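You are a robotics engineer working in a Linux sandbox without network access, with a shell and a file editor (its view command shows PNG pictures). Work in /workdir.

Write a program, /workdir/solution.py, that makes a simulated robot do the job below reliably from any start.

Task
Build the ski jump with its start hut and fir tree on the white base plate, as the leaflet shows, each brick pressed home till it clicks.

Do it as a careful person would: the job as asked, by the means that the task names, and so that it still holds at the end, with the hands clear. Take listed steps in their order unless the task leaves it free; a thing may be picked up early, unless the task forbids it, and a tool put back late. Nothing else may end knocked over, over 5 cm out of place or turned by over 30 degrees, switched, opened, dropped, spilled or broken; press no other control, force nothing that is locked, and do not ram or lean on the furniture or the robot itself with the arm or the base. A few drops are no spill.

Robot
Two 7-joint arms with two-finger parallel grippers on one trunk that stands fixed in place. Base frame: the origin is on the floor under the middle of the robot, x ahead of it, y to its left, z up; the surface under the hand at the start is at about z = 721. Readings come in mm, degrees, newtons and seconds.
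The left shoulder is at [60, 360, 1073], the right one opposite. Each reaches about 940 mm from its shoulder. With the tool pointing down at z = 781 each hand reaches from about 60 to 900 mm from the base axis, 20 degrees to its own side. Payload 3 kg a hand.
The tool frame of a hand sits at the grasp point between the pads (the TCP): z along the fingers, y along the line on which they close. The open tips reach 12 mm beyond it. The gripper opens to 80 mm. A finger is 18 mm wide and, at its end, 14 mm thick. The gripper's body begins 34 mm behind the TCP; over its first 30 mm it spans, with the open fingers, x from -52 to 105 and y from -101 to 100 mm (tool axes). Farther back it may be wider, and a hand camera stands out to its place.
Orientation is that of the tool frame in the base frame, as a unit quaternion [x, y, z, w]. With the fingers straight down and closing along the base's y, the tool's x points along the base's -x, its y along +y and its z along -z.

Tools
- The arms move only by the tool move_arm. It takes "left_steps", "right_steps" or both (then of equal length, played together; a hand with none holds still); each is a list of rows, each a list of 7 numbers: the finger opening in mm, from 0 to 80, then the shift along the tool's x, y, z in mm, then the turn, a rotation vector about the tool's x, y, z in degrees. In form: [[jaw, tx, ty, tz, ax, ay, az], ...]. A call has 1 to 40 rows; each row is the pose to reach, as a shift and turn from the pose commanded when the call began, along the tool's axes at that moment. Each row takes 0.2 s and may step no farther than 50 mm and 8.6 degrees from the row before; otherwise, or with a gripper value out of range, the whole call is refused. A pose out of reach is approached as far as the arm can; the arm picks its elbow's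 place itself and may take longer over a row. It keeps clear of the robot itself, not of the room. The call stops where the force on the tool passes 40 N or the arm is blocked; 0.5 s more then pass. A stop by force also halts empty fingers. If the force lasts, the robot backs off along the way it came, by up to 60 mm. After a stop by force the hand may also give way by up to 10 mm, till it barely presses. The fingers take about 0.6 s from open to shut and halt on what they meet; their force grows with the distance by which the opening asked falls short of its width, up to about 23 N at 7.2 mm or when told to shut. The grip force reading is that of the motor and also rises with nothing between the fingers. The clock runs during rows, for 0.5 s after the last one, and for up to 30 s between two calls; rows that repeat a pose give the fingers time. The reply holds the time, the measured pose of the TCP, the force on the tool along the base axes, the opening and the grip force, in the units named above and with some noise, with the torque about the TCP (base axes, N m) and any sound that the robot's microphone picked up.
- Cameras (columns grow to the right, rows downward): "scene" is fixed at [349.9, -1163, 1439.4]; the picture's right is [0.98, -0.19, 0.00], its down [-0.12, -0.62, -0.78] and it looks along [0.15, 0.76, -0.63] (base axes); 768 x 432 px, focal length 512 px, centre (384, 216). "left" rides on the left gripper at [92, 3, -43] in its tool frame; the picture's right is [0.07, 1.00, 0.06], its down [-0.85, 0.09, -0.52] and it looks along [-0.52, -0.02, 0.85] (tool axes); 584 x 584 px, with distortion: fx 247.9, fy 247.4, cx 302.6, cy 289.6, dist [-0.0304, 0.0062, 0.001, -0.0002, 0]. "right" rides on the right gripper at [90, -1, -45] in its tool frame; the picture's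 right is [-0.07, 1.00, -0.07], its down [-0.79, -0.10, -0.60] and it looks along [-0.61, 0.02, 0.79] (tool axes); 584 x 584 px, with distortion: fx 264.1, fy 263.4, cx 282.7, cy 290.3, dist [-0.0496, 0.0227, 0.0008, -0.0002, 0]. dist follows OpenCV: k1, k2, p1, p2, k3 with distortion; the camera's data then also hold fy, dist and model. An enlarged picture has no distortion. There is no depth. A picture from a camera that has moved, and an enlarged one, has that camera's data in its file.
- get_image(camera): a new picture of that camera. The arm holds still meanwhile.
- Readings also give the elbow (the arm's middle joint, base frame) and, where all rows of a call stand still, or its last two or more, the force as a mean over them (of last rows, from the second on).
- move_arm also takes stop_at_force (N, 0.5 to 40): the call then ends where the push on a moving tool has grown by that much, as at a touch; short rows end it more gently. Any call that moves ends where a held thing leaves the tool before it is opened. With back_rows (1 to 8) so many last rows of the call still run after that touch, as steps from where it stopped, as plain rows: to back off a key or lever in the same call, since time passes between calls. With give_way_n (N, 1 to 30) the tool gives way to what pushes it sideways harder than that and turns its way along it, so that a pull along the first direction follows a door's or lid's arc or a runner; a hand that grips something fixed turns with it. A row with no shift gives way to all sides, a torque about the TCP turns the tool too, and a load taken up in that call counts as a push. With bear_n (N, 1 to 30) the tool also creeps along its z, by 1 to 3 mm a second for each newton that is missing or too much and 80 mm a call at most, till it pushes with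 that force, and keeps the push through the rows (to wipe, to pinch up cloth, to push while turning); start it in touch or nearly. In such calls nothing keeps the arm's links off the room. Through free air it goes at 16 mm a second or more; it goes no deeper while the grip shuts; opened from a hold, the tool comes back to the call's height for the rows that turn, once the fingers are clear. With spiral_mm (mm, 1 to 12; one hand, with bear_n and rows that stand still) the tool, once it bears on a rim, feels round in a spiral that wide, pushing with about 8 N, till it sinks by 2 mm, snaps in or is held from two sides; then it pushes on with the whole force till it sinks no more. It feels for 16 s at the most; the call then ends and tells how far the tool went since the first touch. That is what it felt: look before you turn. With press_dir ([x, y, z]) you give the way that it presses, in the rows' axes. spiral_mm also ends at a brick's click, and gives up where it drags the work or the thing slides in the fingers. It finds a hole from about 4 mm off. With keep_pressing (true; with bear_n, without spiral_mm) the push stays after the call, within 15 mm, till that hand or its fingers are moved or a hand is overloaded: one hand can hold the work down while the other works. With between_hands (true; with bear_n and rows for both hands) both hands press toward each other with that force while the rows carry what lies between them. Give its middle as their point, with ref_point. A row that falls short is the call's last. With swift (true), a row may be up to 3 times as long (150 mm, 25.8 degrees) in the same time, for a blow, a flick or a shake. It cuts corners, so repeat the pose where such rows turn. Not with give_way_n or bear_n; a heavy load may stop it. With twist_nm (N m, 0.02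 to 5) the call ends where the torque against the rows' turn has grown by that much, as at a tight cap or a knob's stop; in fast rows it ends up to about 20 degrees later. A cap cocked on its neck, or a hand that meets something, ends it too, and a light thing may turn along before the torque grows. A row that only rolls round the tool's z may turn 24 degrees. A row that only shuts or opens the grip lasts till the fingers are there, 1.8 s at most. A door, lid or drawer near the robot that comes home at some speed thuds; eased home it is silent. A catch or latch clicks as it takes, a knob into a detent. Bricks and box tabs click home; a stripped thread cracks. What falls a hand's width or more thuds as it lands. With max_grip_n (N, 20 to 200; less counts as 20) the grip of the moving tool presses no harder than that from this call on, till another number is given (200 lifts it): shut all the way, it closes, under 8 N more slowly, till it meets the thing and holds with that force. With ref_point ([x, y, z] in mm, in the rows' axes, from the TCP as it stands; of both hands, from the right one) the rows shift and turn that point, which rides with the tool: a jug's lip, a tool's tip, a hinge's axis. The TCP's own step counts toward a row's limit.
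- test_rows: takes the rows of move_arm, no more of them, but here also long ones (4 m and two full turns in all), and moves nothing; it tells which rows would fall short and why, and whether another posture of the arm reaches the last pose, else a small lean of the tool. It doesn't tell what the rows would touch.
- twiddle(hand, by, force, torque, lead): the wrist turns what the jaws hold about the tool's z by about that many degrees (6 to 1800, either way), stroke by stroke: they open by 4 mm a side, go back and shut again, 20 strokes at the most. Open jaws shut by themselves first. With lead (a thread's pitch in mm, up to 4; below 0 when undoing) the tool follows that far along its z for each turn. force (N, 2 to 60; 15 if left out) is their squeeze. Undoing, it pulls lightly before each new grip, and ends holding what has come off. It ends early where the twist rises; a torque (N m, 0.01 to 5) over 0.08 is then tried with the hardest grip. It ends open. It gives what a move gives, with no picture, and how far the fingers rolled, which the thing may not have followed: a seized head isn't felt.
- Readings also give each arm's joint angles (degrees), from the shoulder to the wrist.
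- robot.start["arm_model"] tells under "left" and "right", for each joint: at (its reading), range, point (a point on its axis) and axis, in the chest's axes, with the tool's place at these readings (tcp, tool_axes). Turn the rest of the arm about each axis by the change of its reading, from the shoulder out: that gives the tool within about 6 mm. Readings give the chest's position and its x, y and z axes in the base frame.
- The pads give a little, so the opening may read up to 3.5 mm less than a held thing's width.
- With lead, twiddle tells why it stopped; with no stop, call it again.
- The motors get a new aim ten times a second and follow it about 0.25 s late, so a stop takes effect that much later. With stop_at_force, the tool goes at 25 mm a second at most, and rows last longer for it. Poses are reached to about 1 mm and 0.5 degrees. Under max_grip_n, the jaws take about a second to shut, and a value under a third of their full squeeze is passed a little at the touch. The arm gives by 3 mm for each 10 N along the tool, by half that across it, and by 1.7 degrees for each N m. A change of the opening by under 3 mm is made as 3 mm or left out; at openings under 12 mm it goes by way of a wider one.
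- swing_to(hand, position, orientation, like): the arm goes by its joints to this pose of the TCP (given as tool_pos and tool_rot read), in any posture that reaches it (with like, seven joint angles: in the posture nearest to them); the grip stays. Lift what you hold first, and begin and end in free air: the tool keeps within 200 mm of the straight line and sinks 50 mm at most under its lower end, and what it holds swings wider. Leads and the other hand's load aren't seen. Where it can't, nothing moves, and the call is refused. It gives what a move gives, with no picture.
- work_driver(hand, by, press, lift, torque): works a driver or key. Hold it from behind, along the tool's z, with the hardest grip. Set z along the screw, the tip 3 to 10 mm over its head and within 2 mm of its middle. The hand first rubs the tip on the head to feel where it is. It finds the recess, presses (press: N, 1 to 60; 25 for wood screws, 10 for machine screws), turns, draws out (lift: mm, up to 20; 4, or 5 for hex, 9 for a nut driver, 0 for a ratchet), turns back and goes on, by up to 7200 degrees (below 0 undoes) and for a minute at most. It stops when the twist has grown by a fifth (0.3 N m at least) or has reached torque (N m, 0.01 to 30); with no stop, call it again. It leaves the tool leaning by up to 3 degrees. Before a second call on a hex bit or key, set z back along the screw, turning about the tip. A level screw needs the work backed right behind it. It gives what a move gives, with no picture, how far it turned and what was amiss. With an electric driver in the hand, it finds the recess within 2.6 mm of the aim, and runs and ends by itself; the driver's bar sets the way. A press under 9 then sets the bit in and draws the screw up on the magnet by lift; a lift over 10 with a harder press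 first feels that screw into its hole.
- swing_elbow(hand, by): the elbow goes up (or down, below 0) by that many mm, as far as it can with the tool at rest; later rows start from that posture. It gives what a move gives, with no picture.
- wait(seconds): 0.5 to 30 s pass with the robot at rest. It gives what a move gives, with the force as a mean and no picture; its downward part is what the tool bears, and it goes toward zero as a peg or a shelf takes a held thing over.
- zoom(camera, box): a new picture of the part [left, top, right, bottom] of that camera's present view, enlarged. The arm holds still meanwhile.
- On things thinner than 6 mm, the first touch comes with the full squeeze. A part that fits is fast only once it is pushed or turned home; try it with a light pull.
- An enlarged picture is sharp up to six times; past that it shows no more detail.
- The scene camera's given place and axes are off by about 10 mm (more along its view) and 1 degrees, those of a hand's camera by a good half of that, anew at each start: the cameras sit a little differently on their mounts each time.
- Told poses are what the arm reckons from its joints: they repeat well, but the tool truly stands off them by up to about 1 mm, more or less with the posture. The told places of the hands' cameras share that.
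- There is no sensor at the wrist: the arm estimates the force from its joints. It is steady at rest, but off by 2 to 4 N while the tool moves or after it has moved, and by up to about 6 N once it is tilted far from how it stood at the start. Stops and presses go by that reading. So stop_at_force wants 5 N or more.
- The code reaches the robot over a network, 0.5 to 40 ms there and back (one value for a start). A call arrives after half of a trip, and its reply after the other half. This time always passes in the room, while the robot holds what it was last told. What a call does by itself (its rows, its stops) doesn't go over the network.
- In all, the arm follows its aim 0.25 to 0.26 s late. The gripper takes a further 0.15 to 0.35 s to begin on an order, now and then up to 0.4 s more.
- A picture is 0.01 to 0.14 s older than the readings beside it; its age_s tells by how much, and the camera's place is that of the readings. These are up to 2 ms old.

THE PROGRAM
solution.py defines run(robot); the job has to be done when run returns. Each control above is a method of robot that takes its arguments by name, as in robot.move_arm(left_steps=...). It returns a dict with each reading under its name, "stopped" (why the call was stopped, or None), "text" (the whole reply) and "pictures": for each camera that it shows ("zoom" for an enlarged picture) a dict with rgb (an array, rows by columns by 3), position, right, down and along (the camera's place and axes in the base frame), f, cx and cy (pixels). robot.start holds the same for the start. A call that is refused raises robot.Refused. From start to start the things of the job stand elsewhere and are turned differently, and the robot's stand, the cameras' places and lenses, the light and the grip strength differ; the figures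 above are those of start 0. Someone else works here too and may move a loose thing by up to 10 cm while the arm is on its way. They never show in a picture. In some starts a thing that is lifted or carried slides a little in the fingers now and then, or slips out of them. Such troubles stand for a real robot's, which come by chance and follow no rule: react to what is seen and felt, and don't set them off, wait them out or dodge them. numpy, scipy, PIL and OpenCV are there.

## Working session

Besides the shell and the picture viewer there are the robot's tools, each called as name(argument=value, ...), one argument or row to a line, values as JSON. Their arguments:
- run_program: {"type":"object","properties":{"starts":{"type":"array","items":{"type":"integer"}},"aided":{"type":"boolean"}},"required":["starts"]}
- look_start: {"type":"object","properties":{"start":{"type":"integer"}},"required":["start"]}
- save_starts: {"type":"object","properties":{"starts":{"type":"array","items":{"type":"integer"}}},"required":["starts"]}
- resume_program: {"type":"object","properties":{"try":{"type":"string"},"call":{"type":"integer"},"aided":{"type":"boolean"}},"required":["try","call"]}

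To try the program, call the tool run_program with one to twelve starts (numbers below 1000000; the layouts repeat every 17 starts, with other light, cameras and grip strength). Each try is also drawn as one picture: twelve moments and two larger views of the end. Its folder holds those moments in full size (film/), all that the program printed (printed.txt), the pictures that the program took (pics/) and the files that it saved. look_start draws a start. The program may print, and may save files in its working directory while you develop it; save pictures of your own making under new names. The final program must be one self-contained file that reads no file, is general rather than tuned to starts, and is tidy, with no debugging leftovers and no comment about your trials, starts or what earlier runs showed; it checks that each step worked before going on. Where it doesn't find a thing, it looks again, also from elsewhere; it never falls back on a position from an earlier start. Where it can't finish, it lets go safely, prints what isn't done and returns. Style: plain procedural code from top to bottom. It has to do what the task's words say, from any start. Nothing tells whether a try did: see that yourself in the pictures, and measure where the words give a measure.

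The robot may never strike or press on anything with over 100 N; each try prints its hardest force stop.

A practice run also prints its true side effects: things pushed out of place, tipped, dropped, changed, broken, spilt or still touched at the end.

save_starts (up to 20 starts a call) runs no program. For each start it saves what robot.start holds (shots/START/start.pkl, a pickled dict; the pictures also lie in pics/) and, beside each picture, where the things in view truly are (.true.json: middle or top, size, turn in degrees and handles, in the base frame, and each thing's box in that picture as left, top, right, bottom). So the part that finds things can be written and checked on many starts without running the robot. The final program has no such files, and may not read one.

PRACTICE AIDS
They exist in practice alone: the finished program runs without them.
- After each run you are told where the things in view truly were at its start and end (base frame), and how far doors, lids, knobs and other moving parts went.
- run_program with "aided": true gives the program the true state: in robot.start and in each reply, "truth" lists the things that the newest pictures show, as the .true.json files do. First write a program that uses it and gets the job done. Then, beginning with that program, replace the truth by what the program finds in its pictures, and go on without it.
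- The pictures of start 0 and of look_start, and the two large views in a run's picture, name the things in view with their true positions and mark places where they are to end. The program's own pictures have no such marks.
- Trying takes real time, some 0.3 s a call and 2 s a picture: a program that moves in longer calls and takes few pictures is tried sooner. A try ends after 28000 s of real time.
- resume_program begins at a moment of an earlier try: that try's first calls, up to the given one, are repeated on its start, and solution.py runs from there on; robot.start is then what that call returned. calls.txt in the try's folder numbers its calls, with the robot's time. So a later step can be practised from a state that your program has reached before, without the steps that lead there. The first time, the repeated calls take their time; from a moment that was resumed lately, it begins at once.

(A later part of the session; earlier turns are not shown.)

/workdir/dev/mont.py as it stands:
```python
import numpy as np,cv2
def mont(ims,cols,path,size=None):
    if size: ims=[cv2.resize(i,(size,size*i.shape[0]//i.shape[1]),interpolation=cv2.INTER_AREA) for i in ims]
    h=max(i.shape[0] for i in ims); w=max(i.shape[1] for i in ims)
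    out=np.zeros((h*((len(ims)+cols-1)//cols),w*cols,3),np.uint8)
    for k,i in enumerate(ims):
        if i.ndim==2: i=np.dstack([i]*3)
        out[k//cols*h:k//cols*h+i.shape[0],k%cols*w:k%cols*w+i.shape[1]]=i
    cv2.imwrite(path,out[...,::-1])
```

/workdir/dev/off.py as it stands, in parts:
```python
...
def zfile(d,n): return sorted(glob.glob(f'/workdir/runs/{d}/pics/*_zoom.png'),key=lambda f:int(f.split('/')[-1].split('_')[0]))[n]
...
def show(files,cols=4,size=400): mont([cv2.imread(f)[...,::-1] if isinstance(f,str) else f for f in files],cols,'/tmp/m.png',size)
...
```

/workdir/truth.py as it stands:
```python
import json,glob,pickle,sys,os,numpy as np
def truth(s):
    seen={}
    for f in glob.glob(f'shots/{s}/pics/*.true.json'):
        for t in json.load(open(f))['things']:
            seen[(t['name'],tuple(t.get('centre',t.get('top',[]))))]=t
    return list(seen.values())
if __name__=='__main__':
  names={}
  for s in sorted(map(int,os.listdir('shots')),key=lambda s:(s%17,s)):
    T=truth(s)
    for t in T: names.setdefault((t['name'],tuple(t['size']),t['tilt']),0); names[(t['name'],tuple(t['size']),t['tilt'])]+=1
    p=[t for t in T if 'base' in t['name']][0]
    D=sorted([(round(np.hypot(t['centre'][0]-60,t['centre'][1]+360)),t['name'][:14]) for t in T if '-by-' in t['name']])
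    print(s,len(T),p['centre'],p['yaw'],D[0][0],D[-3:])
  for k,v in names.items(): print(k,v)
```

run_program(
  starts=[141,143,144,145,146,147,148,149],
)

```text
start 141: the program ran to its end; ended at 705 s after 518 calls; force stops 0; side effects: none; picture: runs/041_start141/film.png
truly, at the start (base frame, mm): white base plate middle [622.0, -431.0, 729.0], turned 121.0 degrees; grey two-by-four brick middle [750.0, -777.0, 736.0], turned -23.0 degrees; grey two-by-two brick middle [486.0, -231.0, 736.0], turned 116.0 degrees; blue two-by-three sloped brick middle [417.0, -62.0, 736.0], turned 102.0 degrees; red two-by-four brick middle [346.0, -141.0, 736.0], turned 138.0 degrees; blue two-by-three sloped brick middle [577.0, -613.0, 736.0], turned 114.0 degrees; grey two-by-two brick middle [538.0, -308.0, 736.0], turned 123.0 degrees; blue two-by-three sloped brick middle [393.0, -313.0, 736.0], turned 48.0 degrees; blue one-by-two building tile middle [343.0, -274.0, 727.0], turned -59.0 degrees; orange two-by-two sloped brick middle [711.0, -586.0, 736.0], turned 155.0 degrees; yellow three-by-four building plate middle [307.0, -192.0, 729.0], turned 129.0 degrees; red one-by-two window frame middle [535.0, -546.0, 745.0], turned -54.0 degrees; red one-by-two window frame middle [535.0, -83.0, 745.0], turned 105.0 degrees; black two-by-four building plate middle [737.0, -406.0, 729.0], turned 90.0 degrees; brown two-by-two brick middle [640.0, -595.0, 736.0], turned -50.0 degrees; red two-by-two sloped brick middle [638.0, -692.0, 736.0], turned 153.0 degrees
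truly, at the end (base frame, mm): white base plate middle [619.0, -429.0, 729.0], turned 121.0 degrees; grey two-by-four brick middle [559.0, -391.0, 742.0], turned 121.0 degrees; grey two-by-two brick middle [584.0, -432.0, 742.0], turned 121.0 degrees; blue two-by-three sloped brick middle [605.0, -466.0, 742.0], turned -59.0 degrees; red two-by-four brick middle [559.0, -391.0, 761.0], turned -59.0 degrees; blue two-by-three sloped brick middle [572.0, -411.0, 781.0], turned -59.0 degrees; grey two-by-two brick middle [551.0, -377.0, 781.0], turned 121.0 degrees; blue two-by-three sloped brick middle [588.0, -439.0, 761.0], turned -59.0 degrees; blue one-by-two building tile middle [621.0, -493.0, 734.0], turned 31.0 degrees; orange two-by-two sloped brick middle [634.0, -514.0, 742.0], turned 121.0 degrees; yellow three-by-four building plate middle [555.0, -384.0, 793.0], turned 31.0 degrees; red one-by-two window frame middle [572.0, -364.0, 816.0], turned -59.0 degrees; red one-by-two window frame middle [530.0, -389.0, 816.0], turned -59.0 degrees; black two-by-four building plate middle [551.0, -377.0, 838.0], turned -149.0 degrees; red two-by-two sloped brick middle [565.0, -368.0, 851.0], turned 31.0 degrees; red two-by-two sloped brick middle [538.0, -385.0, 851.0], turned -148.0 degrees

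start 143: the program ran to its end; ended at 725 s after 545 calls; force stops 0; side effects: none; picture: runs/041_start143/film.png
truly, at the start (base frame, mm): white base plate middle [678.0, -286.0, 724.0], turned 116.0 degrees; grey two-by-four brick middle [477.0, -12.0, 730.0], turned -1.0 degrees; grey two-by-two brick middle [698.0, -611.0, 730.0], turned 160.0 degrees; blue two-by-three sloped brick middle [661.0, -556.0, 730.0], turned -164.0 degrees; red two-by-four brick middle [373.0, -111.0, 730.0], turned -41.0 degrees; blue two-by-three sloped brick middle [661.0, -468.0, 730.0], turned 149.0 degrees; grey two-by-two brick middle [824.0, -607.0, 730.0], turned 126.0 degrees; blue two-by-three sloped brick middle [520.0, -211.0, 730.0], turned -69.0 degrees; blue one-by-two building tile middle [406.0, -253.0, 722.0], turned -82.0 degrees; orange two-by-two sloped brick middle [457.0, -187.0, 730.0], turned 120.0 degrees; yellow three-by-four building plate middle [906.0, -447.0, 724.0], turned 7.0 degrees; red one-by-two window frame middle [568.0, -453.0, 740.0], turned -87.0 degrees; red one-by-two window frame middle [507.0, -153.0, 740.0], turned 155.0 degrees; black two-by-four building plate middle [319.0, -164.0, 724.0], turned -36.0 degrees; brown two-by-two brick middle [502.0, -364.0, 730.0], turned 0.0 degrees; red two-by-two sloped brick middle [463.0, -277.0, 730.0], turned 111.0 degrees
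truly, at the end (base frame, mm): white base plate middle [681.0, -287.0, 724.0], turned 116.0 degrees; grey two-by-four brick middle [624.0, -244.0, 736.0], turned -64.0 degrees; grey two-by-two brick middle [645.0, -287.0, 736.0], turned 26.0 degrees; blue two-by-three sloped brick middle [649.0, -294.0, 756.0], turned -64.0 degrees; red two-by-four brick middle [624.0, -244.0, 756.0], turned -64.0 degrees; blue two-by-three sloped brick middle [635.0, -265.0, 775.0], turned -64.0 degrees; grey two-by-two brick middle [617.0, -229.0, 775.0], turned -64.0 degrees; blue two-by-three sloped brick middle [663.0, -323.0, 737.0], turned -64.0 degrees; blue one-by-two building tile middle [677.0, -351.0, 728.0], turned -154.0 degrees; orange two-by-two sloped brick middle [688.0, -373.0, 737.0], turned 116.0 degrees; yellow three-by-four building plate middle [621.0, -237.0, 788.0], turned -154.0 degrees; red one-by-two window frame middle [639.0, -219.0, 810.0], turned 116.0 degrees; red one-by-two window frame middle [596.0, -240.0, 810.0], turned 116.0 degrees; black two-by-four building plate middle [617.0, -229.0, 833.0], turned -154.0 degrees; red two-by-two sloped brick middle [632.0, -222.0, 845.0], turned 27.0 degrees; red two-by-two sloped brick middle [603.0, -236.0, 846.0], turned -153.0 degrees

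start 144: the program ran to its end; ended at 928 s after 734 calls; force stops 0; side effects: none; picture: runs/041_start144/film.png
truly, at the start (base frame, mm): white base plate middle [709.0, -298.0, 733.0], turned 113.0 degrees; grey two-by-four brick middle [908.0, -593.0, 740.0], turned 116.0 degrees; grey two-by-two brick middle [694.0, -520.0, 740.0], turned 125.0 degrees; blue two-by-three sloped brick middle [527.0, -256.0, 740.0], turned 112.0 degrees; red two-by-four brick middle [478.0, -22.0, 740.0], turned -51.0 degrees; blue two-by-three sloped brick middle [776.0, -529.0, 740.0], turned -154.0 degrees; grey two-by-two brick middle [636.0, -162.0, 740.0], turned 123.0 degrees; blue two-by-three sloped brick middle [730.0, -591.0, 740.0], turned -34.0 degrees; blue one-by-two building tile middle [481.0, -125.0, 731.0], turned -45.0 degrees; orange two-by-two sloped brick middle [527.0, -93.0, 740.0], turned 166.0 degrees; yellow three-by-four building plate middle [926.0, -405.0, 733.0], turned -159.0 degrees; red one-by-two window frame middle [815.0, -477.0, 749.0], turned -46.0 degrees; red one-by-two window frame middle [571.0, -169.0, 749.0], turned 119.0 degrees; black two-by-four building plate middle [398.0, -57.0, 733.0], turned -58.0 degrees; brown two-by-two brick middle [891.0, -501.0, 740.0], turned -45.0 degrees; red two-by-two sloped brick middle [474.0, -300.0, 740.0], turned 126.0 degrees
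truly, at the end (base frame, mm): white base plate middle [703.0, -287.0, 733.0], turned 114.0 degrees; grey two-by-four brick middle [647.0, -242.0, 746.0], turned -66.0 degrees; grey two-by-two brick middle [667.0, -286.0, 746.0], turned 24.0 degrees; blue two-by-three sloped brick middle [657.0, -264.0, 785.0], turned -66.0 degrees; red two-by-four brick middle [647.0, -242.0, 765.0], turned -66.0 degrees; blue two-by-three sloped brick middle [670.0, -293.0, 766.0], turned -66.0 degrees; grey two-by-two brick middle [641.0, -227.0, 785.0], turned -66.0 degrees; blue two-by-three sloped brick middle [683.0, -322.0, 746.0], turned -66.0 degrees; blue one-by-two building tile middle [696.0, -351.0, 738.0], turned 24.0 degrees; orange two-by-two sloped brick middle [706.0, -373.0, 746.0], turned 114.0 degrees; yellow three-by-four building plate middle [644.0, -235.0, 797.0], turned 24.0 degrees; red one-by-two window frame middle [663.0, -217.0, 820.0], turned -66.0 degrees; red one-by-two window frame middle [619.0, -237.0, 820.0], turned 114.0 degrees; black two-by-four building plate middle [641.0, -227.0, 842.0], turned -156.0 degrees; brown two-by-two brick middle [752.0, -318.0, 746.0], turned 24.0 degrees; red two-by-two sloped brick middle [656.0, -221.0, 855.0], turned 25.0 degrees

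start 145: the program ran to its end; ended at 692 s after 513 calls; force stops 0; side effects: none; picture: runs/041_start145/film.png
truly, at the start (base frame, mm): white base plate middle [620.0, -327.0, 732.0], turned 173.0 degrees; grey two-by-four brick middle [356.0, -126.0, 738.0], turned 144.0 degrees; grey two-by-two brick middle [560.0, -122.0, 738.0], turned 131.0 degrees; blue two-by-three sloped brick middle [857.0, -664.0, 738.0], turned -46.0 degrees; red two-by-four brick middle [501.0, -5.0, 738.0], turned 121.0 degrees; blue two-by-three sloped brick middle [626.0, -555.0, 738.0], turned 145.0 degrees; grey two-by-two brick middle [814.0, -590.0, 738.0], turned 146.0 degrees; blue two-by-three sloped brick middle [716.0, -568.0, 738.0], turned 60.0 degrees; blue one-by-two building tile middle [388.0, -256.0, 730.0], turned -51.0 degrees; orange two-by-two sloped brick middle [456.0, -365.0, 738.0], turned 144.0 degrees; yellow three-by-four building plate middle [904.0, -541.0, 732.0], turned 40.0 degrees; red one-by-two window frame middle [758.0, -537.0, 748.0], turned -54.0 degrees; red one-by-two window frame middle [500.0, -135.0, 748.0], turned 127.0 degrees; black two-by-four building plate middle [273.0, -136.0, 732.0], turned -44.0 degrees; brown two-by-two brick middle [424.0, -132.0, 738.0], turned -74.0 degrees; red two-by-two sloped brick middle [493.0, -196.0, 738.0], turned 108.0 degrees
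truly, at the end (base frame, mm): white base plate middle [622.0, -325.0, 732.0], turned 174.0 degrees; grey two-by-four brick middle [555.0, -350.0, 745.0], turned -6.0 degrees; grey two-by-two brick middle [602.0, -355.0, 745.0], turned 84.0 degrees; blue two-by-three sloped brick middle [578.0, -353.0, 783.0], turned -6.0 degrees; red two-by-four brick middle [554.0, -350.0, 764.0], turned -6.0 degrees; blue two-by-three sloped brick middle [610.0, -356.0, 764.0], turned -6.0 degrees; grey two-by-two brick middle [539.0, -349.0, 783.0], turned 84.0 degrees; blue two-by-three sloped brick middle [642.0, -359.0, 745.0], turned -6.0 degrees; blue one-by-two building tile middle [674.0, -363.0, 736.0], turned 84.0 degrees; orange two-by-two sloped brick middle [698.0, -365.0, 745.0], turned 174.0 degrees; yellow three-by-four building plate middle [546.0, -349.0, 796.0], turned 84.0 degrees; red one-by-two window frame middle [541.0, -325.0, 818.0], turned -6.0 degrees; red one-by-two window frame middle [536.0, -372.0, 818.0], turned 174.0 degrees; black two-by-four building plate middle [538.0, -349.0, 841.0], turned -96.0 degrees; brown two-by-two brick middle [673.0, -298.0, 745.0], turned -6.0 degrees; red two-by-two sloped brick middle [537.0, -365.0, 853.0], turned -96.0 degrees

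start 146: the program ran to its end; ended at 694 s after 548 calls; force stops 0; side effects: none; picture: runs/041_start146/film.png
truly, at the start (base frame, mm): white base plate middle [677.0, -219.0, 723.0], turned 136.0 degrees; grey two-by-four brick middle [379.0, 11.0, 729.0], turned 158.0 degrees; grey two-by-two brick middle [461.0, -197.0, 729.0], turned 147.0 degrees; blue two-by-three sloped brick middle [446.0, 96.0, 729.0], turned -171.0 degrees; red two-by-four brick middle [399.0, -153.0, 729.0], turned 124.0 degrees; blue two-by-three sloped brick middle [903.0, -580.0, 729.0], turned 170.0 degrees; grey two-by-two brick middle [545.0, -142.0, 729.0], turned 137.0 degrees; blue two-by-three sloped brick middle [842.0, -528.0, 729.0], turned 158.0 degrees; blue one-by-two building tile middle [401.0, -82.0, 720.0], turned -15.0 degrees; orange two-by-two sloped brick middle [789.0, -463.0, 729.0], turned 171.0 degrees; yellow three-by-four building plate middle [837.0, -284.0, 723.0], turned -56.0 degrees; red one-by-two window frame middle [779.0, -370.0, 739.0], turned -73.0 degrees; red one-by-two window frame middle [532.0, -1.0, 739.0], turned 133.0 degrees; black two-by-four building plate middle [320.0, -69.0, 723.0], turned -30.0 degrees; brown two-by-two brick middle [845.0, -460.0, 729.0], turned -77.0 degrees; red two-by-two sloped brick middle [563.0, -70.0, 729.0], turned 122.0 degrees
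truly, at the end (base frame, mm): white base plate middle [670.0, -218.0, 723.0], turned 138.0 degrees; grey two-by-four brick middle [601.0, -199.0, 735.0], turned -42.0 degrees; grey two-by-two brick middle [590.0, -188.0, 774.0], turned -42.0 degrees; blue two-by-three sloped brick middle [667.0, -258.0, 735.0], turned -42.0 degrees; red two-by-four brick middle [602.0, -199.0, 755.0], turned -42.0 degrees; blue two-by-three sloped brick middle [619.0, -215.0, 774.0], turned -42.0 degrees; grey two-by-two brick middle [637.0, -231.0, 735.0], turned -132.0 degrees; blue two-by-three sloped brick middle [643.0, -236.0, 755.0], turned -42.0 degrees; blue one-by-two building tile middle [691.0, -279.0, 727.0], turned 48.0 degrees; orange two-by-two sloped brick middle [709.0, -295.0, 735.0], turned 138.0 degrees; yellow three-by-four building plate middle [596.0, -193.0, 787.0], turned -132.0 degrees; red one-by-two window frame middle [574.0, -206.0, 809.0], turned -42.0 degrees; red one-by-two window frame middle [606.0, -170.0, 809.0], turned 138.0 degrees; black two-by-four building plate middle [590.0, -188.0, 832.0], turned -132.0 degrees; brown two-by-two brick middle [728.0, -226.0, 735.0], turned -42.0 degrees; red two-by-two sloped brick middle [579.0, -200.0, 844.0], turned -132.0 degrees

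start 147: the program ran to its end; ended at 672 s after 512 calls; force stops 0; side effects: none; picture: runs/041_start147/film.png
truly, at the start (base frame, mm): white base plate middle [622.0, -359.0, 721.0], turned 152.0 degrees; grey two-by-four brick middle [709.0, -624.0, 728.0], turned -47.0 degrees; grey two-by-two brick middle [866.0, -692.0, 728.0], turned 130.0 degrees; blue two-by-three sloped brick middle [483.0, -258.0, 728.0], turned 0.0 degrees; red two-by-four brick middle [383.0, -58.0, 728.0], turned -47.0 degrees; blue two-by-three sloped brick middle [653.0, -530.0, 728.0], turned 126.0 degrees; grey two-by-two brick middle [434.0, -126.0, 728.0], turned 114.0 degrees; blue two-by-three sloped brick middle [776.0, -623.0, 728.0], turned -85.0 degrees; blue one-by-two building tile middle [433.0, -217.0, 719.0], turned -85.0 degrees; orange two-by-two sloped brick middle [572.0, -116.0, 728.0], turned 127.0 degrees; yellow three-by-four building plate middle [814.0, -490.0, 721.0], turned -73.0 degrees; red one-by-two window frame middle [693.0, -505.0, 737.0], turned -62.0 degrees; red one-by-two window frame middle [514.0, -105.0, 737.0], turned 146.0 degrees; black two-by-four building plate middle [339.0, -125.0, 721.0], turned -76.0 degrees; brown two-by-two brick middle [591.0, -192.0, 728.0], turned -27.0 degrees; red two-by-two sloped brick middle [437.0, -19.0, 728.0], turned 167.0 degrees
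truly, at the end (base frame, mm): white base plate middle [627.0, -360.0, 721.0], turned 151.0 degrees; grey two-by-four brick middle [555.0, -358.0, 734.0], turned 151.0 degrees; grey two-by-two brick middle [541.0, -350.0, 773.0], turned 61.0 degrees; blue two-by-three sloped brick middle [605.0, -384.0, 753.0], turned -29.0 degrees; red two-by-four brick middle [556.0, -357.0, 753.0], turned 151.0 degrees; blue two-by-three sloped brick middle [577.0, -369.0, 773.0], turned -29.0 degrees; grey two-by-two brick middle [598.0, -381.0, 734.0], turned 151.0 degrees; blue two-by-three sloped brick middle [633.0, -400.0, 734.0], turned -29.0 degrees; blue one-by-two building tile middle [661.0, -415.0, 726.0], turned 61.0 degrees; orange two-by-two sloped brick middle [682.0, -427.0, 734.0], turned 151.0 degrees; yellow three-by-four building plate middle [549.0, -354.0, 785.0], turned -119.0 degrees; red one-by-two window frame middle [553.0, -329.0, 808.0], turned -29.0 degrees; red one-by-two window frame middle [530.0, -371.0, 808.0], turned 151.0 degrees; black two-by-four building plate middle [542.0, -349.0, 830.0], turned -119.0 degrees; brown two-by-two brick middle [684.0, -355.0, 734.0], turned -29.0 degrees; red two-by-two sloped brick middle [549.0, -335.0, 843.0], turned 61.0 degrees

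start 148: the program ran to its end; ended at 1227 s after 1107 calls; force stops 0; side effects: none; picture: runs/041_start148/film.png
truly, at the start (base frame, mm): white base plate middle [655.0, -306.0, 720.0], turned 157.0 degrees; grey two-by-four brick middle [518.0, -33.0, 727.0], turned 138.0 degrees; grey two-by-two brick middle [529.0, -158.0, 727.0], turned 158.0 degrees; blue two-by-three sloped brick middle [419.0, -206.0, 727.0], turned -19.0 degrees; red two-by-four brick middle [721.0, -527.0, 727.0], turned 132.0 degrees; blue two-by-three sloped brick middle [804.0, -627.0, 727.0], turned -53.0 degrees; grey two-by-two brick middle [607.0, -85.0, 727.0], turned 141.0 degrees; blue two-by-three sloped brick middle [887.0, -544.0, 727.0], turned 110.0 degrees; blue one-by-two building tile middle [388.0, -88.0, 718.0], turned -24.0 degrees; orange two-by-two sloped brick middle [662.0, -461.0, 727.0], turned 115.0 degrees; yellow three-by-four building plate middle [903.0, -449.0, 720.0], turned -56.0 degrees; red one-by-two window frame middle [739.0, -426.0, 736.0], turned -96.0 degrees; red one-by-two window frame middle [454.0, -28.0, 736.0], turned 136.0 degrees; black two-by-four building plate middle [332.0, -55.0, 720.0], turned -70.0 degrees; brown two-by-two brick middle [433.0, -147.0, 727.0], turned -71.0 degrees; red two-by-two sloped brick middle [503.0, -207.0, 727.0], turned 105.0 degrees
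truly, at the end (base frame, mm): white base plate middle [641.0, -312.0, 720.0], turned 157.0 degrees; grey two-by-four brick middle [569.0, -316.0, 733.0], turned -23.0 degrees; grey two-by-two brick middle [555.0, -310.0, 772.0], turned 67.0 degrees; blue two-by-three sloped brick middle [650.0, -351.0, 733.0], turned -23.0 degrees; red two-by-four brick middle [569.0, -316.0, 752.0], turned 157.0 degrees; blue two-by-three sloped brick middle [621.0, -338.0, 753.0], turned -23.0 degrees; grey two-by-two brick middle [613.0, -335.0, 733.0], turned 67.0 degrees; blue two-by-three sloped brick middle [591.0, -326.0, 772.0], turned -23.0 degrees; blue one-by-two building tile middle [680.0, -363.0, 725.0], turned 67.0 degrees; orange two-by-two sloped brick middle [702.0, -372.0, 733.0], turned 157.0 degrees; yellow three-by-four building plate middle [562.0, -313.0, 785.0], turned -113.0 degrees; red one-by-two window frame middle [545.0, -332.0, 807.0], turned -23.0 degrees; red one-by-two window frame middle [564.0, -288.0, 807.0], turned 157.0 degrees; black two-by-four building plate middle [555.0, -310.0, 829.0], turned -113.0 degrees; brown two-by-two brick middle [697.0, -301.0, 733.0], turned -23.0 degrees; red two-by-two sloped brick middle [549.0, -324.0, 842.0], turned -113.0 degrees

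start 149: the program ran to its end; ended at 103 s after 71 calls; force stops 0; side effects: none; picture: runs/041_start149/film.png
truly, at the start (base frame, mm): white base plate middle [609.0, -373.0, 720.0], turned 117.0 degrees; grey two-by-four brick middle [522.0, -64.0, 726.0], turned -51.0 degrees; grey two-by-two brick middle [446.0, -162.0, 726.0], turned 118.0 degrees; blue two-by-three sloped brick middle [325.0, -111.0, 726.0], turned -87.0 degrees; red two-by-four brick middle [447.0, -256.0, 726.0], turned -72.0 degrees; blue two-by-three sloped brick middle [553.0, -605.0, 726.0], turned 97.0 degrees; grey two-by-two brick middle [482.0, -346.0, 726.0], turned 138.0 degrees; blue two-by-three sloped brick middle [544.0, -210.0, 726.0], turned 110.0 degrees; blue one-by-two building tile middle [391.0, -371.0, 718.0], turned -90.0 degrees; orange two-by-two sloped brick middle [770.0, -532.0, 726.0], turned 113.0 degrees; yellow three-by-four building plate middle [718.0, -577.0, 720.0], turned -53.0 degrees; red one-by-two window frame middle [553.0, -533.0, 736.0], turned -86.0 degrees; red one-by-two window frame middle [402.0, -261.0, 736.0], turned 113.0 degrees; black two-by-four building plate middle [282.0, -178.0, 720.0], turned -63.0 degrees; brown two-by-two brick middle [854.0, -735.0, 726.0], turned -75.0 degrees; red two-by-two sloped brick middle [661.0, -627.0, 726.0], turned 124.0 degrees
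truly, at the end (base frame, mm): white base plate middle [609.0, -373.0, 720.0], turned 117.0 degrees; grey two-by-four brick middle [522.0, -64.0, 726.0], turned -51.0 degrees; grey two-by-two brick middle [446.0, -162.0, 726.0], turned 118.0 degrees; blue two-by-three sloped brick middle [325.0, -111.0, 726.0], turned -87.0 degrees; red two-by-four brick middle [447.0, -256.0, 726.0], turned -72.0 degrees; blue two-by-three sloped brick middle [553.0, -605.0, 726.0], turned 97.0 degrees; grey two-by-two brick middle [482.0, -346.0, 726.0], turned 138.0 degrees; blue two-by-three sloped brick middle [544.0, -210.0, 726.0], turned 110.0 degrees; blue one-by-two building tile middle [391.0, -371.0, 718.0], turned -90.0 degrees; orange two-by-two sloped brick middle [770.0, -532.0, 726.0], turned 113.0 degrees; yellow three-by-four building plate middle [718.0, -577.0, 720.0], turned -53.0 degrees; red one-by-two window frame middle [553.0, -533.0, 736.0], turned -86.0 degrees; red one-by-two window frame middle [402.0, -261.0, 736.0], turned 113.0 degrees; black two-by-four building plate middle [282.0, -178.0, 720.0], turned -63.0 degrees; brown two-by-two brick middle [854.0, -735.0, 726.0], turned -75.0 degrees; red two-by-two sloped brick middle [661.0, -627.0, 726.0], turned 124.0 degrees
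```

```bash
cd /workdir && dev/ev 041; dev/ck 041 | sed 's/([^)]*)//g'; grep -v '^ *$' runs/041_start149/printed.txt | sed 's/  */ /g' | cut -c1-150 | grep -v '^ at' | head -60
```

```text
== 041_start141
-1  missing [] 19 76.9
0 2x4 brick 76 put 1.0|STOP 99.2 touch r14
3 2x3 slope 191 LOST 205.9 ('2x3 slope', array([459.6, -151.4, 795.5])) True|STOP 205.9 slip r6|srch|new 2x3 slope [447 -118 84] 0.94 -138 0.74 []
8 3x4 plate 364 LOST 376.4 ('3x4 plate', array([307.8, -191.7, 788.2])) True|STOP 376.4 slip r3|srch|new 3x4 plate [309 -192 135] 0.97 40 0.93 []
18 round brick 677 The ski jump, the start hut and the fir tree are built.|CHECK clicks 19
== 041_start143
-1  missing [] 19 80.3
15 2x2 slope 557 put 1.0|dabs 3
16 4x4 plate 611 dabs 3
18 round brick 673 put 1.0|The ski jump, the start hut and the fir tree are built.|CHECK clicks 19
== 041_start144
-1  missing [] 19 91.8
0 2x4 brick 91 put 1.0|put 1.0
5 2x3 slope 264 dabs 3
7 2x3 slope 332 gone 2x3 slope [526.84 -255.96]|srch|new 2x3 slope [564 -316 107] 0.89 -135 0.76 []
8 3x4 plate 390 put 1.0|dabs 11
13 2x4 plate 640 dabs 3
14 2x2 slope 670 dabs 3
15 2x2 slope 714 dabs 3
18 round brick 813 put 1.0|put 1.0|put 1.0|gone round brick [779.81 -534.84]|srch|fallen 825 -538 744 u-0 0.6 28|put 0.99|The ski jump, the start hut and the fir tree are built.|CHECK clicks 19
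== 041_start145
-1  missing [] 19 77.4
3 2x3 slope 171 LOST 184.9 ('2x3 slope', array([638.6, -363.3, 792.9])) True|STOP 184.9 slip r11|srch|new 2x3 slope [615 -459 -106] 0.94 -136 0.89 []|gone 2x3 slope [615.39 -459.14]|srch|new 2x3 slope [548 -479 -101] 0.91 -136 0.91 []
7 2x3 slope 324 LOST 339.7 ('2x3 slope', array([675.8, -552.1, 796.6])) True|STOP 339.7 slip r7|no put down True|srch|new 2x3 slope [722 -582 3] 0.91 -136 0.83 []|new window [733 -668 50] 0.61 36 0.51 []
18 round brick 665 gone window [732.75 -668]|The ski jump, the start hut and the fir tree are built.|CHECK clicks 19
== 041_start146
-1  missing [] 19 72.9
8 3x4 plate 347 gone 3x4 plate [835.78 -285.44]|srch|new 3x4 plate [921 -264 123] 0.76 42 0.89 []|put 1.0
18 round brick 667 The ski jump, the start hut and the fir tree are built.|CHECK clicks 19
== 041_start147
-1  missing [] 19 68.9
18 round brick 644 The ski jump, the start hut and the fir tree are built.|CHECK clicks 19
== 041_start148
-1  missing [] 19 79.5
1 2x2 brick 109 new 2x3 slope [532 -150 68] 0.8 37 0.08 ['2x2 brick']|refound [-0.78 0.57 0 0 0 -0.39] 0.56|srch|new 2x2 brick [529 -157 68] 0.81 55 0.04 ['2x3 slope']
6 tile 257 put 1.0|CHECK click due|seated 3
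12 2x2 brick 583 gone 2x2 brick [433.12 -146.91]|new 2x2 brick [431 -198 18] 0.74 22 0.67 []
18 round brick 776 CHECK final round 18|CHECK final round 18|CHECK clicks 18
== 041_start149
-1  The base plate or the leaflet wasn't found.|Not built in: grey 2x4 brick, grey 2x2 brick, red 2x4 brick,
041_start141 0:-0.0 1:0.5 2:0.2 3:-0.1 4:0.2 5:0.2 6:-0.2 7:0.3 8:-0.4 9:0.3 10:-0.1 11:-0.2 12:0.2 13:0.1 14:-0.9 15:-0.1 16:0.6 17:-0.1 18:0.1
041_start143 0:0.1 1:-0.1 2:-0.2 3:0.2 4:-0.1 5:0.2 6:-0.3 7:0.3 8:-0.2 9:-0.1 10:0.2 11:0.4 12:0.4 13:0.1 14:unload 15:-0.4 16:0.1 17:0.3 18:0.1
041_start144 0:-0.0 1:0.2 2:-0.2 3:0.5 4:0.3 5:0.2 6:0.1 7:-0.3 8:0.2 9:0.7 10:-0.1 11:0.0 12:0.0 13:-0.1 14:0.0 15:-0.1,popmodel,-0.1 16:1.0 17:0.3 18:-0.0
041_start145 0:-0.5 1:-0.2 2:0.0 3:0.2 4:0.1 5:-0.1 6:-0.5 7:-0.3 8:-0.7 9:-0.1 10:-0.0 11:0.0 12:0.3 13:-0.5 14:-0.1 15:-0.2 16:0.1 17:0.1 18:-0.2
041_start146 0:-0.6 1:-0.5 2:-0.4 3:-0.6 4:0.1 5:-0.1 6:0.3 7:-0.3 8:0.2 9:-0.4 10:-0.1 11:-0.4 12:-0.4 13:0.2 14:0.0 15:-0.4,popmodel,0.8 16:0.4 17:-0.1 18:-0.5
041_start147 0:0.2 1:0.0 2:0.4 3:0.2 4:0.3 5:-0.3 6:-0.3 7:-0.1 8:-0.3 9:0.1 10:-0.4 11:0.1 12:-0.0 13:-0.3 14:-0.3 15:-0.5 16:0.2 17:0.0 18:-0.2
041_start148 0:-0.1 1:-0.1 2:-0.8 3:-0.1 4:0.1 5:-0.1 6:unload,popmodel 7:0.2 8:-0.0 9:-0.5 10:-0.1 11:-0.3 12:-0.3 13:-0.3 14:-0.1 15:0.5 16:-0.3 17:-0.1 18:-0.3,CHECK
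041_start149 
leaflet [ 723.89 -335.39 715.68 0. 0. -65.97] 0.5740596497605217
cal [ 611.65 -378.21 714.63 -0.26 0.79 116.66]
cal [ 611.98 -369.56 713.69 0.71 -0.63 116.52]
cal [ 610.64 -372.71 714.17 0.92 -0.19 116.79]
cal None
cal [ 607.33 -373.48 715.18 0.05 -0.19 118.12]
cal None
cal None
cal [ 608.46 -372.94 717.32 0.65 0.23 117. ]
cal None
leaflet [ 716.91 -342.6 716.36 0. 0. -65.25] 0.8959654296949022
cal None
cal [ 609.51 -372.24 717.13 -0.04 -0.27 116.94]
cal [ 614.39 -372.47 715.55 0.61 0.07 116.65]
cal None
cal [ 607.94 -374.38 715.64 -0.26 -0.26 117.6 ]
cal None
cal None
cal [ 606.64 -377.76 717.12 0.66 0.34 116.87]
cal None
leaflet [ 716.2 -342.66 717.76 0. 0. -65.27] 0.8547415134337659
cal None
cal [ 609.25 -370.88 718.22 -0.38 -0.32 116.82]
cal [ 613.31 -373.2 714.73 0.8 -0.54 116.54]
cal None
cal [ 606.57 -373.53 710.57 0.01 0.01 118.61]
cal None
cal None
cal [ 605.82 -385.44 714.05 0.9 0.52 117.25]
cal None
The base plate or the leaflet wasn't found.
Not built in: grey 2x4 brick, grey 2x2 brick, red 2x4 brick, blue 2x3 slope, grey 2x2 brick, blue 2x3 slope, blue tile, blue 2x3 slope, yellow 3x4 pla
CHECK clicks 0
```

```bash
cd /workdir && ls runs/041_start149/pics | head -30; cat src/p2.py; cat dev/off.py
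```

```text
000_left.json
000_left.png
000_right.json
000_right.png
000_scene.json
000_scene.png
004_zoom.json
004_zoom.png
005_zoom.json
005_zoom.png
007_zoom.json
007_zoom.png
010_zoom.json
010_zoom.png
012_zoom.json
012_zoom.png
015_zoom.json
015_zoom.png
017_zoom.json
017_zoom.png
019_zoom.json
019_zoom.png
022_zoom.json
022_zoom.png
024_zoom.json
024_zoom.png
027_zoom.json
027_zoom.png
029_zoom.json
029_zoom.png

# ---------------------------------------------------------------- pictures

def told_camera(picture):
    axes = np.c_[picture["right"], picture["down"], picture["along"]]
    return pose(picture["position"], Rotation.from_matrix(axes).as_matrix())


def make_view(picture):
    tones = cv2.GaussianBlur(15 * np.sqrt(picture["rgb"].astype(np.float32) + 40), (0, 0), 0.75)
    tones += 1.3 * (tones - cv2.GaussianBlur(tones, (0, 0), 1.5))
    return dict(picture, tones=tones, told=told_camera(picture), cam=told_camera(picture), screens=[])


def pixels(view, points):
    local = apply(inv(view["cam"]), points)
    return view["f"] * local[..., :2] / np.maximum(local[..., 2:], 1e-3) + [view["cx"] - 0.5, view["cy"] - 0.5]


def framed(view, uv):
    return ((uv > 4) & (uv < np.array(view["rgb"].shape[1::-1]) - 5)).all(-1)


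def sample(image, uv):
    uv = np.clip(uv, -1, 2000).astype(np.float32)
    return cv2.remap(image, uv[..., 0], uv[..., 1], cv2.INTER_LINEAR, borderMode=cv2.BORDER_REPLICATE)


def square(centre, half, step):
    """A level grid of points round the centre."""
    x, y = np.meshgrid(np.arange(-half, half, step), np.arange(-half, half, step))
    return np.dstack([x, y, 0 * x]) + centre


def match_edges(view, edges, T, reach):
    """For each model edge sample, the best picture edge across it within reach."""
    points = apply(T, edges[:, :3])
    uv = pixels(view, points)
    along = unit(pixels(view, apply(T, edges[:, :3] + 0.1 * edges[:, 3:])) - uv)
    across = np.c_[along[:, 1], -along[:, 0]]
    scale = view["f"] / np.maximum(apply(inv(view["cam"]), points)[:, 2], 30)
    span = np.clip(reach * scale, 1.5, 60)[:, None]
    steps = np.arange(-np.ceil(span.max()) - 2, np.ceil(span.max()) + 3)
    line = uv[:, None] + steps[None, :, None] * across[:, None]
    profile = sum(sample(view["tones"], line + k * along[:, None]) for k in (-1.5, 0, 1.5)) / 3
    slope = norm(profile[:, 2:] - profile[:, :-2], axis=2) / 2
    a, b, c = slope[:, :-2], slope[:, 1:-1], slope[:, 2:]
    offset = steps[2:-2] + np.clip(0.5 * (a - c) / np.minimum(a - 2 * b + c, -1e-6), -1, 1)
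    b = np.where((b >= a) & (b > c) & (abs(offset) <= span), b, 0)
    best = np.arange(len(uv)), (b / (b + 15) * np.exp(-(offset / span) ** 2)).argmax(1)
    return uv + offset[best][:, None] * across, across / scale[:, None], b[best] ** 2 / (b[best] ** 2 + 16)


def misfit(views, edges, matches, T):
    return np.concatenate([((pixels(view, apply(T, seen[:, :3])) - at) * across).sum(1)
                           for view, seen, (at, across, _) in zip(views, edges, matches)])


def fit(views, parts, T, free, reaches=(3, 2, 1.2, 0.8, 0.5, 0.5), screens=(), trust=0):
    """Moves a body till its edges lie on those in the views; the given pose counts as `trust` edge samples.

    Returns its pose, the share of its edges in sight that agree, and how many are in sight.
    """
    edges = []
    for view in views:
        hiding = [(shape, inv(T) @ at) for shape, at in [*screens, *view["screens"]]]
        seen = seen_edges(parts, apply(inv(T), view["cam"][:3, 3]), hiding)
        edges.append(seen[framed(view, pixels(view, apply(T, seen[:, :3])))])
    views, edges = [view for view, seen in zip(views, edges) if len(seen) > 15], [e for e in edges if len(e) > 15]
    if not views:
        return T, 0.0, 0
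    axes, drift = np.eye(6)[list(free)], np.zeros(len(free))
    for reach in reaches:
        matches = [match_edges(view, seen, T, reach) for view, seen in zip(views, edges)]
        strength = np.concatenate([match[2] for match in matches])
        pixel = norm(np.vstack([match[1] for match in matches]), axis=1)
        error = misfit(views, edges, matches, T)
        slopes = np.array([misfit(views, edges, matches, nudged(T, 0.01 * axis)) - error for axis in axes]).T / 0.01
        change = np.zeros(len(axes))
        for _ in range(6):
            weight = strength / (1 + ((error + slopes @ change) / np.maximum(0.35 * reach, 0.6 * pixel)) ** 2) ** 2
            weighted = slopes.T * weight
            stiffness = weighted @ slopes + (trust + 0.05) * np.eye(len(axes))
            change = -np.linalg.solve(stiffness, weighted @ error + trust * drift)
        T, drift = nudged(T, change @ axes), drift + change
    agree = strength * np.exp(-(misfit(views, edges, matches, T) / np.maximum(0.3, pixel)) ** 2)
    return T, float(agree.mean()), len(agree)


def best_of(fits):
    return max(fits, key=lambda result: result[1])


def alone(kind):
    return [(SHAPES[kind], np.eye(4))]


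def evidence(views, kind, T, screens):
    """The share of a piece's edges that the views bear out at this pose, and how much that weighs."""
    _, scores, counts = zip(*(fit([view], alone(kind), T, (0, 1), (0.8, 0.6), screens) for view in views))
    return np.dot(scores, counts) / max(sum(counts), 1), np.dot(np.array(scores) - 0.4, counts) / len(views)


def find_lattice(view, centre):
    """The pose of the bare base plate from its grid of hollow studs, or None. Needs no exact height."""
    grid = square(centre, 220, 0.6)
    uv = pixels(view, grid)
    grey = sample(view["rgb"], uv).min(2).astype(np.float32)
    around = cv2.GaussianBlur(cv2.morphologyEx(grey, cv2.MORPH_CLOSE, np.ones((15, 15))), (0, 0), 2)
    dark = cv2.GaussianBlur(grey, (0, 0), 5) - cv2.GaussianBlur(grey, (0, 0), 2.5)
    inside = ndimage.binary_erosion(framed(view, uv), iterations=6)
    holes = grid[(dark == ndimage.maximum_filter(dark, 25)) & (dark > 2) & (around > 90) & inside]
    flat = holes[:, 0] + 1j * holes[:, 1]
    pairs = cKDTree(holes).query_pairs(19, output_type="ndarray")
    links = flat[pairs[:, 0]] - flat[pairs[:, 1]]
    links = links[abs(links) > 13]
    if len(links) < 60:
        return None
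    votes = abs((links[:, None] / links) ** 4 - 1) < 0.3
    pitch = np.mean(links[votes[votes.sum(1).argmax()]] ** 4) ** 0.25
    steps = (flat - flat[:, None]) / pitch
    near = (abs(steps) < 3.2) & (abs(steps - np.round(steps)) < 0.2)
    seed = near.sum(1).argmax()
    good, cells = near[seed], np.round(np.c_[steps[seed].real, steps[seed].imag])
    for radius in (5, 8, 14):
        warp = cv2.findHomography(holes[good, :2], cells[good])[0] if good.sum() > 12 else None
        if warp is None:
            return None
        exact = cv2.perspectiveTransform(holes[None, :, :2], warp)[0]
        cells = np.round(exact)
        good = (norm(exact - cells, axis=1) < 0.15) & (norm(cells, axis=1) < radius)
    windows = [turned - [i + 5.5, j + 3.5] for turned in (cells, cells[:, ::-1] * [1, -1])
               for i in range(-11, 1) for j in range(-7, 1)]
    cells = max(windows, key=lambda c: (good & (abs(c) < [6, 4]).all(1)).sum())
    good &= (abs(cells) < [6, 4]).all(1)
    if good.sum() < 65 or (np.ptp(cells[good], axis=0) < [11, 7]).any():
        return None
    rays = apply(inv(view["cam"]), holes[good])
    _, turn, shift = cv2.solvePnP(np.c_[cells[good] * PITCH, np.zeros(good.sum())],
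                                  np.ascontiguousarray(rays[:, :2] / rays[:, 2:]), np.eye(3), None)
    T = view["cam"] @ pose(shift[:, 0], cv2.Rodrigues(turn)[0]) @ level(z=-FLAT - STUD_H)
    T, score, _ = best_of(fit([view], alone("base plate"), T @ level(z=rise), ANY, (2, 1.2, 0.8, 0.5, 0.5))
                          for rise in (0, 2))
    return T if score > 0.4 else None


def edge_field(view, grid):
    """The picture's edges laid onto a level grid: strength 0 to 1, at twice the angle of their normal."""
    uv = pixels(view, grid)
    tones = sample(view["tones"], uv)
    field = ((cv2.Sobel(tones, cv2.CV_32F, 1, 0) + 1j * cv2.Sobel(tones, cv2.CV_32F, 0, 1)) ** 2).sum(2) / 64
    return field / (abs(field) + 50) * framed(view, uv)


def propose(views, centre, half, stances, least=0.35, count=8, rise=0, known=()):
    """Likely poses near the centre for each (kind, way to lie), by sliding its top edges over the pictures.

    It is tried up to `rise` higher too; the edges of the known parts don't count.
    """
    cell = np.array([1.25, 1.25, FLAT / 3])
    outlines = [seen_edges([(SHAPES[kind], stance)], 1e4 * Z) for kind, stance in stances]
    points = np.vstack(outlines)[:, :3] / cell
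    pad, depth = int(norm(points[:, :2], axis=1).max()) + 2, int(rise / cell[2]) + 1
    grid = square(centre, half + pad * cell[0], cell[0])
    floor = skyline(grid.reshape(-1, 3), known, 1).reshape(grid.shape[:2]) + 1 - centre[2]
    field = np.array([np.mean([edge_field(view, grid + Z * height) for view in views], axis=0) * (height > floor)
                      for height in cell[2] * np.arange(points[:, 2].max() + depth + 1)])
    maps = [(-100 * field * np.complex64(np.exp(-1j * np.pi * slant / 6))).real.astype(np.int16) for slant in range(12)]
    n, proposals = len(grid) - 2 * pad, []
    for (kind, stance), edges in zip(stances, outlines):
        shape, edges = SHAPES[kind], edges[abs(edges[:, 5]) < 0.75]
        edges = edges[np.linspace(0, len(edges) - 1, int(4 * np.sqrt(len(edges)))).astype(int)]
        yaws = np.arange(0, shape["period"] if abs(stance[2, 2]) > 0.99 else 360, 260 / norm(shape["size"][:2]))
        totals = np.zeros((len(yaws), depth, n, n), np.int16)
        for total, yaw in zip(totals, yaws):
            turn = level(yaw=yaw)
            cells = np.round(apply(turn, edges[:, :3]) / cell).astype(int) + [pad, pad, 0]
            slants = np.round(heading(apply(turn, edges[:, 3:]).T) / 15).astype(int) % 12
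            for (i, j, k), slant in zip(cells.tolist(), slants.tolist()):
                total += maps[slant][k:k + depth, j:j + n, i:i + n]
        best = totals.max(0)
        for _ in range(count):
            k, j, i = np.unravel_index(best.argmax(), best.shape)
            merit = best[k, j, i] / (100 * len(edges))
            if merit < least:
                break
            T = level(*grid[j + pad, i + pad] + k * cell * Z, yaws[totals[:, k, j, i].argmax()]) @ stance
            proposals.append(dict(kind=kind, T=T, weight=merit * np.sqrt(len(edges))))
            best[:, max(j - 6, 0):j + 7, max(i - 6, 0):i + 7] = 0
    return ranked(proposals)


def ranked(pieces):
    return sorted(pieces, key=lambda piece: -piece["weight"])


def parts_of(pieces):
    return [(SHAPES[piece["kind"]], piece["T"]) for piece in pieces]


def shell(piece, grow):
    """Points on the piece's edges, moved outward by so much."""
    shape = SHAPES[piece["kind"]]
    return apply(piece["T"], shape["edges"][::2, :3] * (1 + [2, 2, 0] / shape["size"] * grow))


def middle_of(piece):
    return apply(piece["T"], SHAPES[piece["kind"]]["size"] * Z / 2)


def on_show(view, piece, others):
    """Whether the piece lies well inside the picture, and little of it is hidden."""
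    free = in_sight(shell(piece, -2), view["cam"][:3, 3], parts_of(others) + view["screens"])
    return framed(view, pixels(view, shell(piece, 5))).all() and free.mean() > 0.75


def overlap(piece, other):
    return any((skyline(shell(a, -1), parts_of([b]), -1) > a["T"][2, 3] + 2).mean() > 0.05
               for a, b in ((piece, other), (other, piece)))


def tint_of(view, piece):
    """The piece's hue and saturation, as the angle and length of a complex number."""
    rgb = np.median(sample(view["rgb"], pixels(view, shell(piece, -2))[None]), axis=1)
    hue, saturation, value = cv2.cvtColor(rgb[None].astype(np.float32) / 255, cv2.COLOR_RGB2HSV)[0, 0]
    return saturation * value / max(value, 0.25) * np.exp(1j * np.radians(hue))


def colour_gap(tint, hue):
    """How badly a tint suits a hue, or grey and black for None; glare pales a colour, but leaves its hue."""
    if hue is None:
        return abs(tint)
    along = tint * np.exp(-1j * np.radians(hue))
    return np.hypot(max(0, 0.4 - along.real), 0.7 * along.imag)


def detect(view, centre, half, wanted):
    """Upright pieces of the wanted (hue, kind); of rival readings, that which explains most edges counts."""
    found, pieces = [], []
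    for guess in propose([view], centre, half, [(kind, np.eye(4)) for kind in {kind for _, kind in wanted}]):
        kind = guess["kind"]
        T, score, n = fit([view], alone(kind), guess["T"], UPRIGHT, (2, 1.2, 0.8, 0.6))
        share = n / len(seen_edges([(SHAPES[kind], T)], view["cam"][:3, 3]))
        if score > 0.52 and share > 0.4:
            weight = share * len(seen_edges(alone(kind), 1e4 * Z)) * (score - 0.4)
            found.append(dict(kind=kind, T=T, score=score, weight=weight))
    for piece in ranked(found):
        piece["tint"] = tint_of(view, piece)
        gap = min(colour_gap(piece["tint"], hue) for hue, kind in wanted if kind == piece["kind"])
        allowed = min(0.25 if piece["kind"] == "tile" else 0.5, 1.5 * piece["score"] - 0.72)
        if gap < allowed and not any(overlap(piece, other) for other in pieces):
            pieces.append(piece)
    return [piece for k, piece in enumerate(pieces) if on_show(view, piece, pieces[:k])]

import glob,json,time,pickle,sys
for f in sorted(glob.glob('/workdir/src/p[0-9].py')): exec(compile(open(f).read(),f,'exec'))
exec(open('/workdir/dev/mont.py').read())
sys.path.insert(0,'/workdir')
from truth import truth
np.set_printoptions(suppress=True,precision=2,linewidth=170)
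def load(f):
    p=json.load(open(f[:-4]+'.json')); p['rgb']=np.ascontiguousarray(cv2.imread(f)[...,::-1]); return make_view(p)
def zooms(d): return [load(f) for f in sorted(glob.glob(f'/workdir/runs/{d}/pics/*_zoom.png'))]
def draw(view,parts,zoom=1,col=(0,255,255),im=None):
    if im is None: im=cv2.resize(view['rgb'],None,fx=zoom,fy=zoom,interpolation=cv2.INTER_CUBIC)
    if parts:
      uv=pixels(view,seen_edges(parts,view['cam'][:3,3],view['screens'])[:,:3])
      for u in (uv+.5)*zoom-.5:
        if abs(u).max()<5000: cv2.circle(im,tuple(int(a) for a in np.round(u*8)),6,col,-1,cv2.LINE_AA,3)
    return im
import re
def calls(d): return [(int(a),float(b),c) for a,b,c in re.findall(r'(\d+) ([\d.]+) s (\w+)',open(f'/workdir/runs/{d}/calls.txt').read())]
def jobof(d,k): return pickle.load(open(f'/workdir/runs/{d}/job{k:02d}.pkl','rb'))
def zfile(d,n): return sorted(glob.glob(f'/workdir/runs/{d}/pics/*_zoom.png'),key=lambda f:int(f.split('/')[-1].split('_')[0]))[n]
def zview(d,n,job,jaw=40,mg=2):
    v=load(zfile(d,n)); v['tool']=v['told']@inv(job['mount']); v['cam']=v['told']@job['fix']; v['screens']=[(hand_shape(jaw,mg),v['tool'])]; return v
def step_zoom(d):
    clocks=[float(l.split()[-1]) for l in open(f'/workdir/runs/{d}/printed.txt') if l.startswith('STEP')]
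    C=calls(d); out=[]
    for c in clocks:
        k=max(i for i,a in enumerate(C) if a[1]<=c+.051 and a[2]=='move_arm')
        out.append(sum(a[2]=='zoom' for a in C[:k+2])-1)
    return out
def at_time(d,t0,t1):
    return [zfile(d,k) for k,t in enumerate([t for n,t,c in calls(d) if c=='zoom']) if t0<=t<=t1]
def show(files,cols=4,size=400): mont([cv2.imread(f)[...,::-1] if isinstance(f,str) else f for f in files],cols,'/tmp/m.png',size)
def case(f):
    job=pickle.load(open(f,'rb')); job.setdefault('hues',{s[:2]:HUES.get(s[0]) for s in STEPS})
    job['views']=[dict(v,tones=make_view(v)['tones']) for v in job.get('views') or [job['view']]]
    return job
def patch(v,p,r=45,zoom=4):
    im=draw(v,parts_of([p]),zoom); u=((pixels(v,middle_of(p))+.5)*zoom).astype(int)
    R=int(r*zoom*v['f']/norm(middle_of(p)-v['cam'][:3,3]))
    im=np.pad(im,((R,R),(R,R),(0,0))); u=np.clip(u,0,584*zoom)
    return cv2.resize(im[u[1]:u[1]+2*R,u[0]:u[0]+2*R],(400,400),interpolation=cv2.INTER_AREA)
```

```bash
cd /workdir && python - <<'E'
exec(open('dev/off.py').read())
show([zfile('041_start149',k) for k in range(3,12)],3,480)
E
```

```text
(no output)
```

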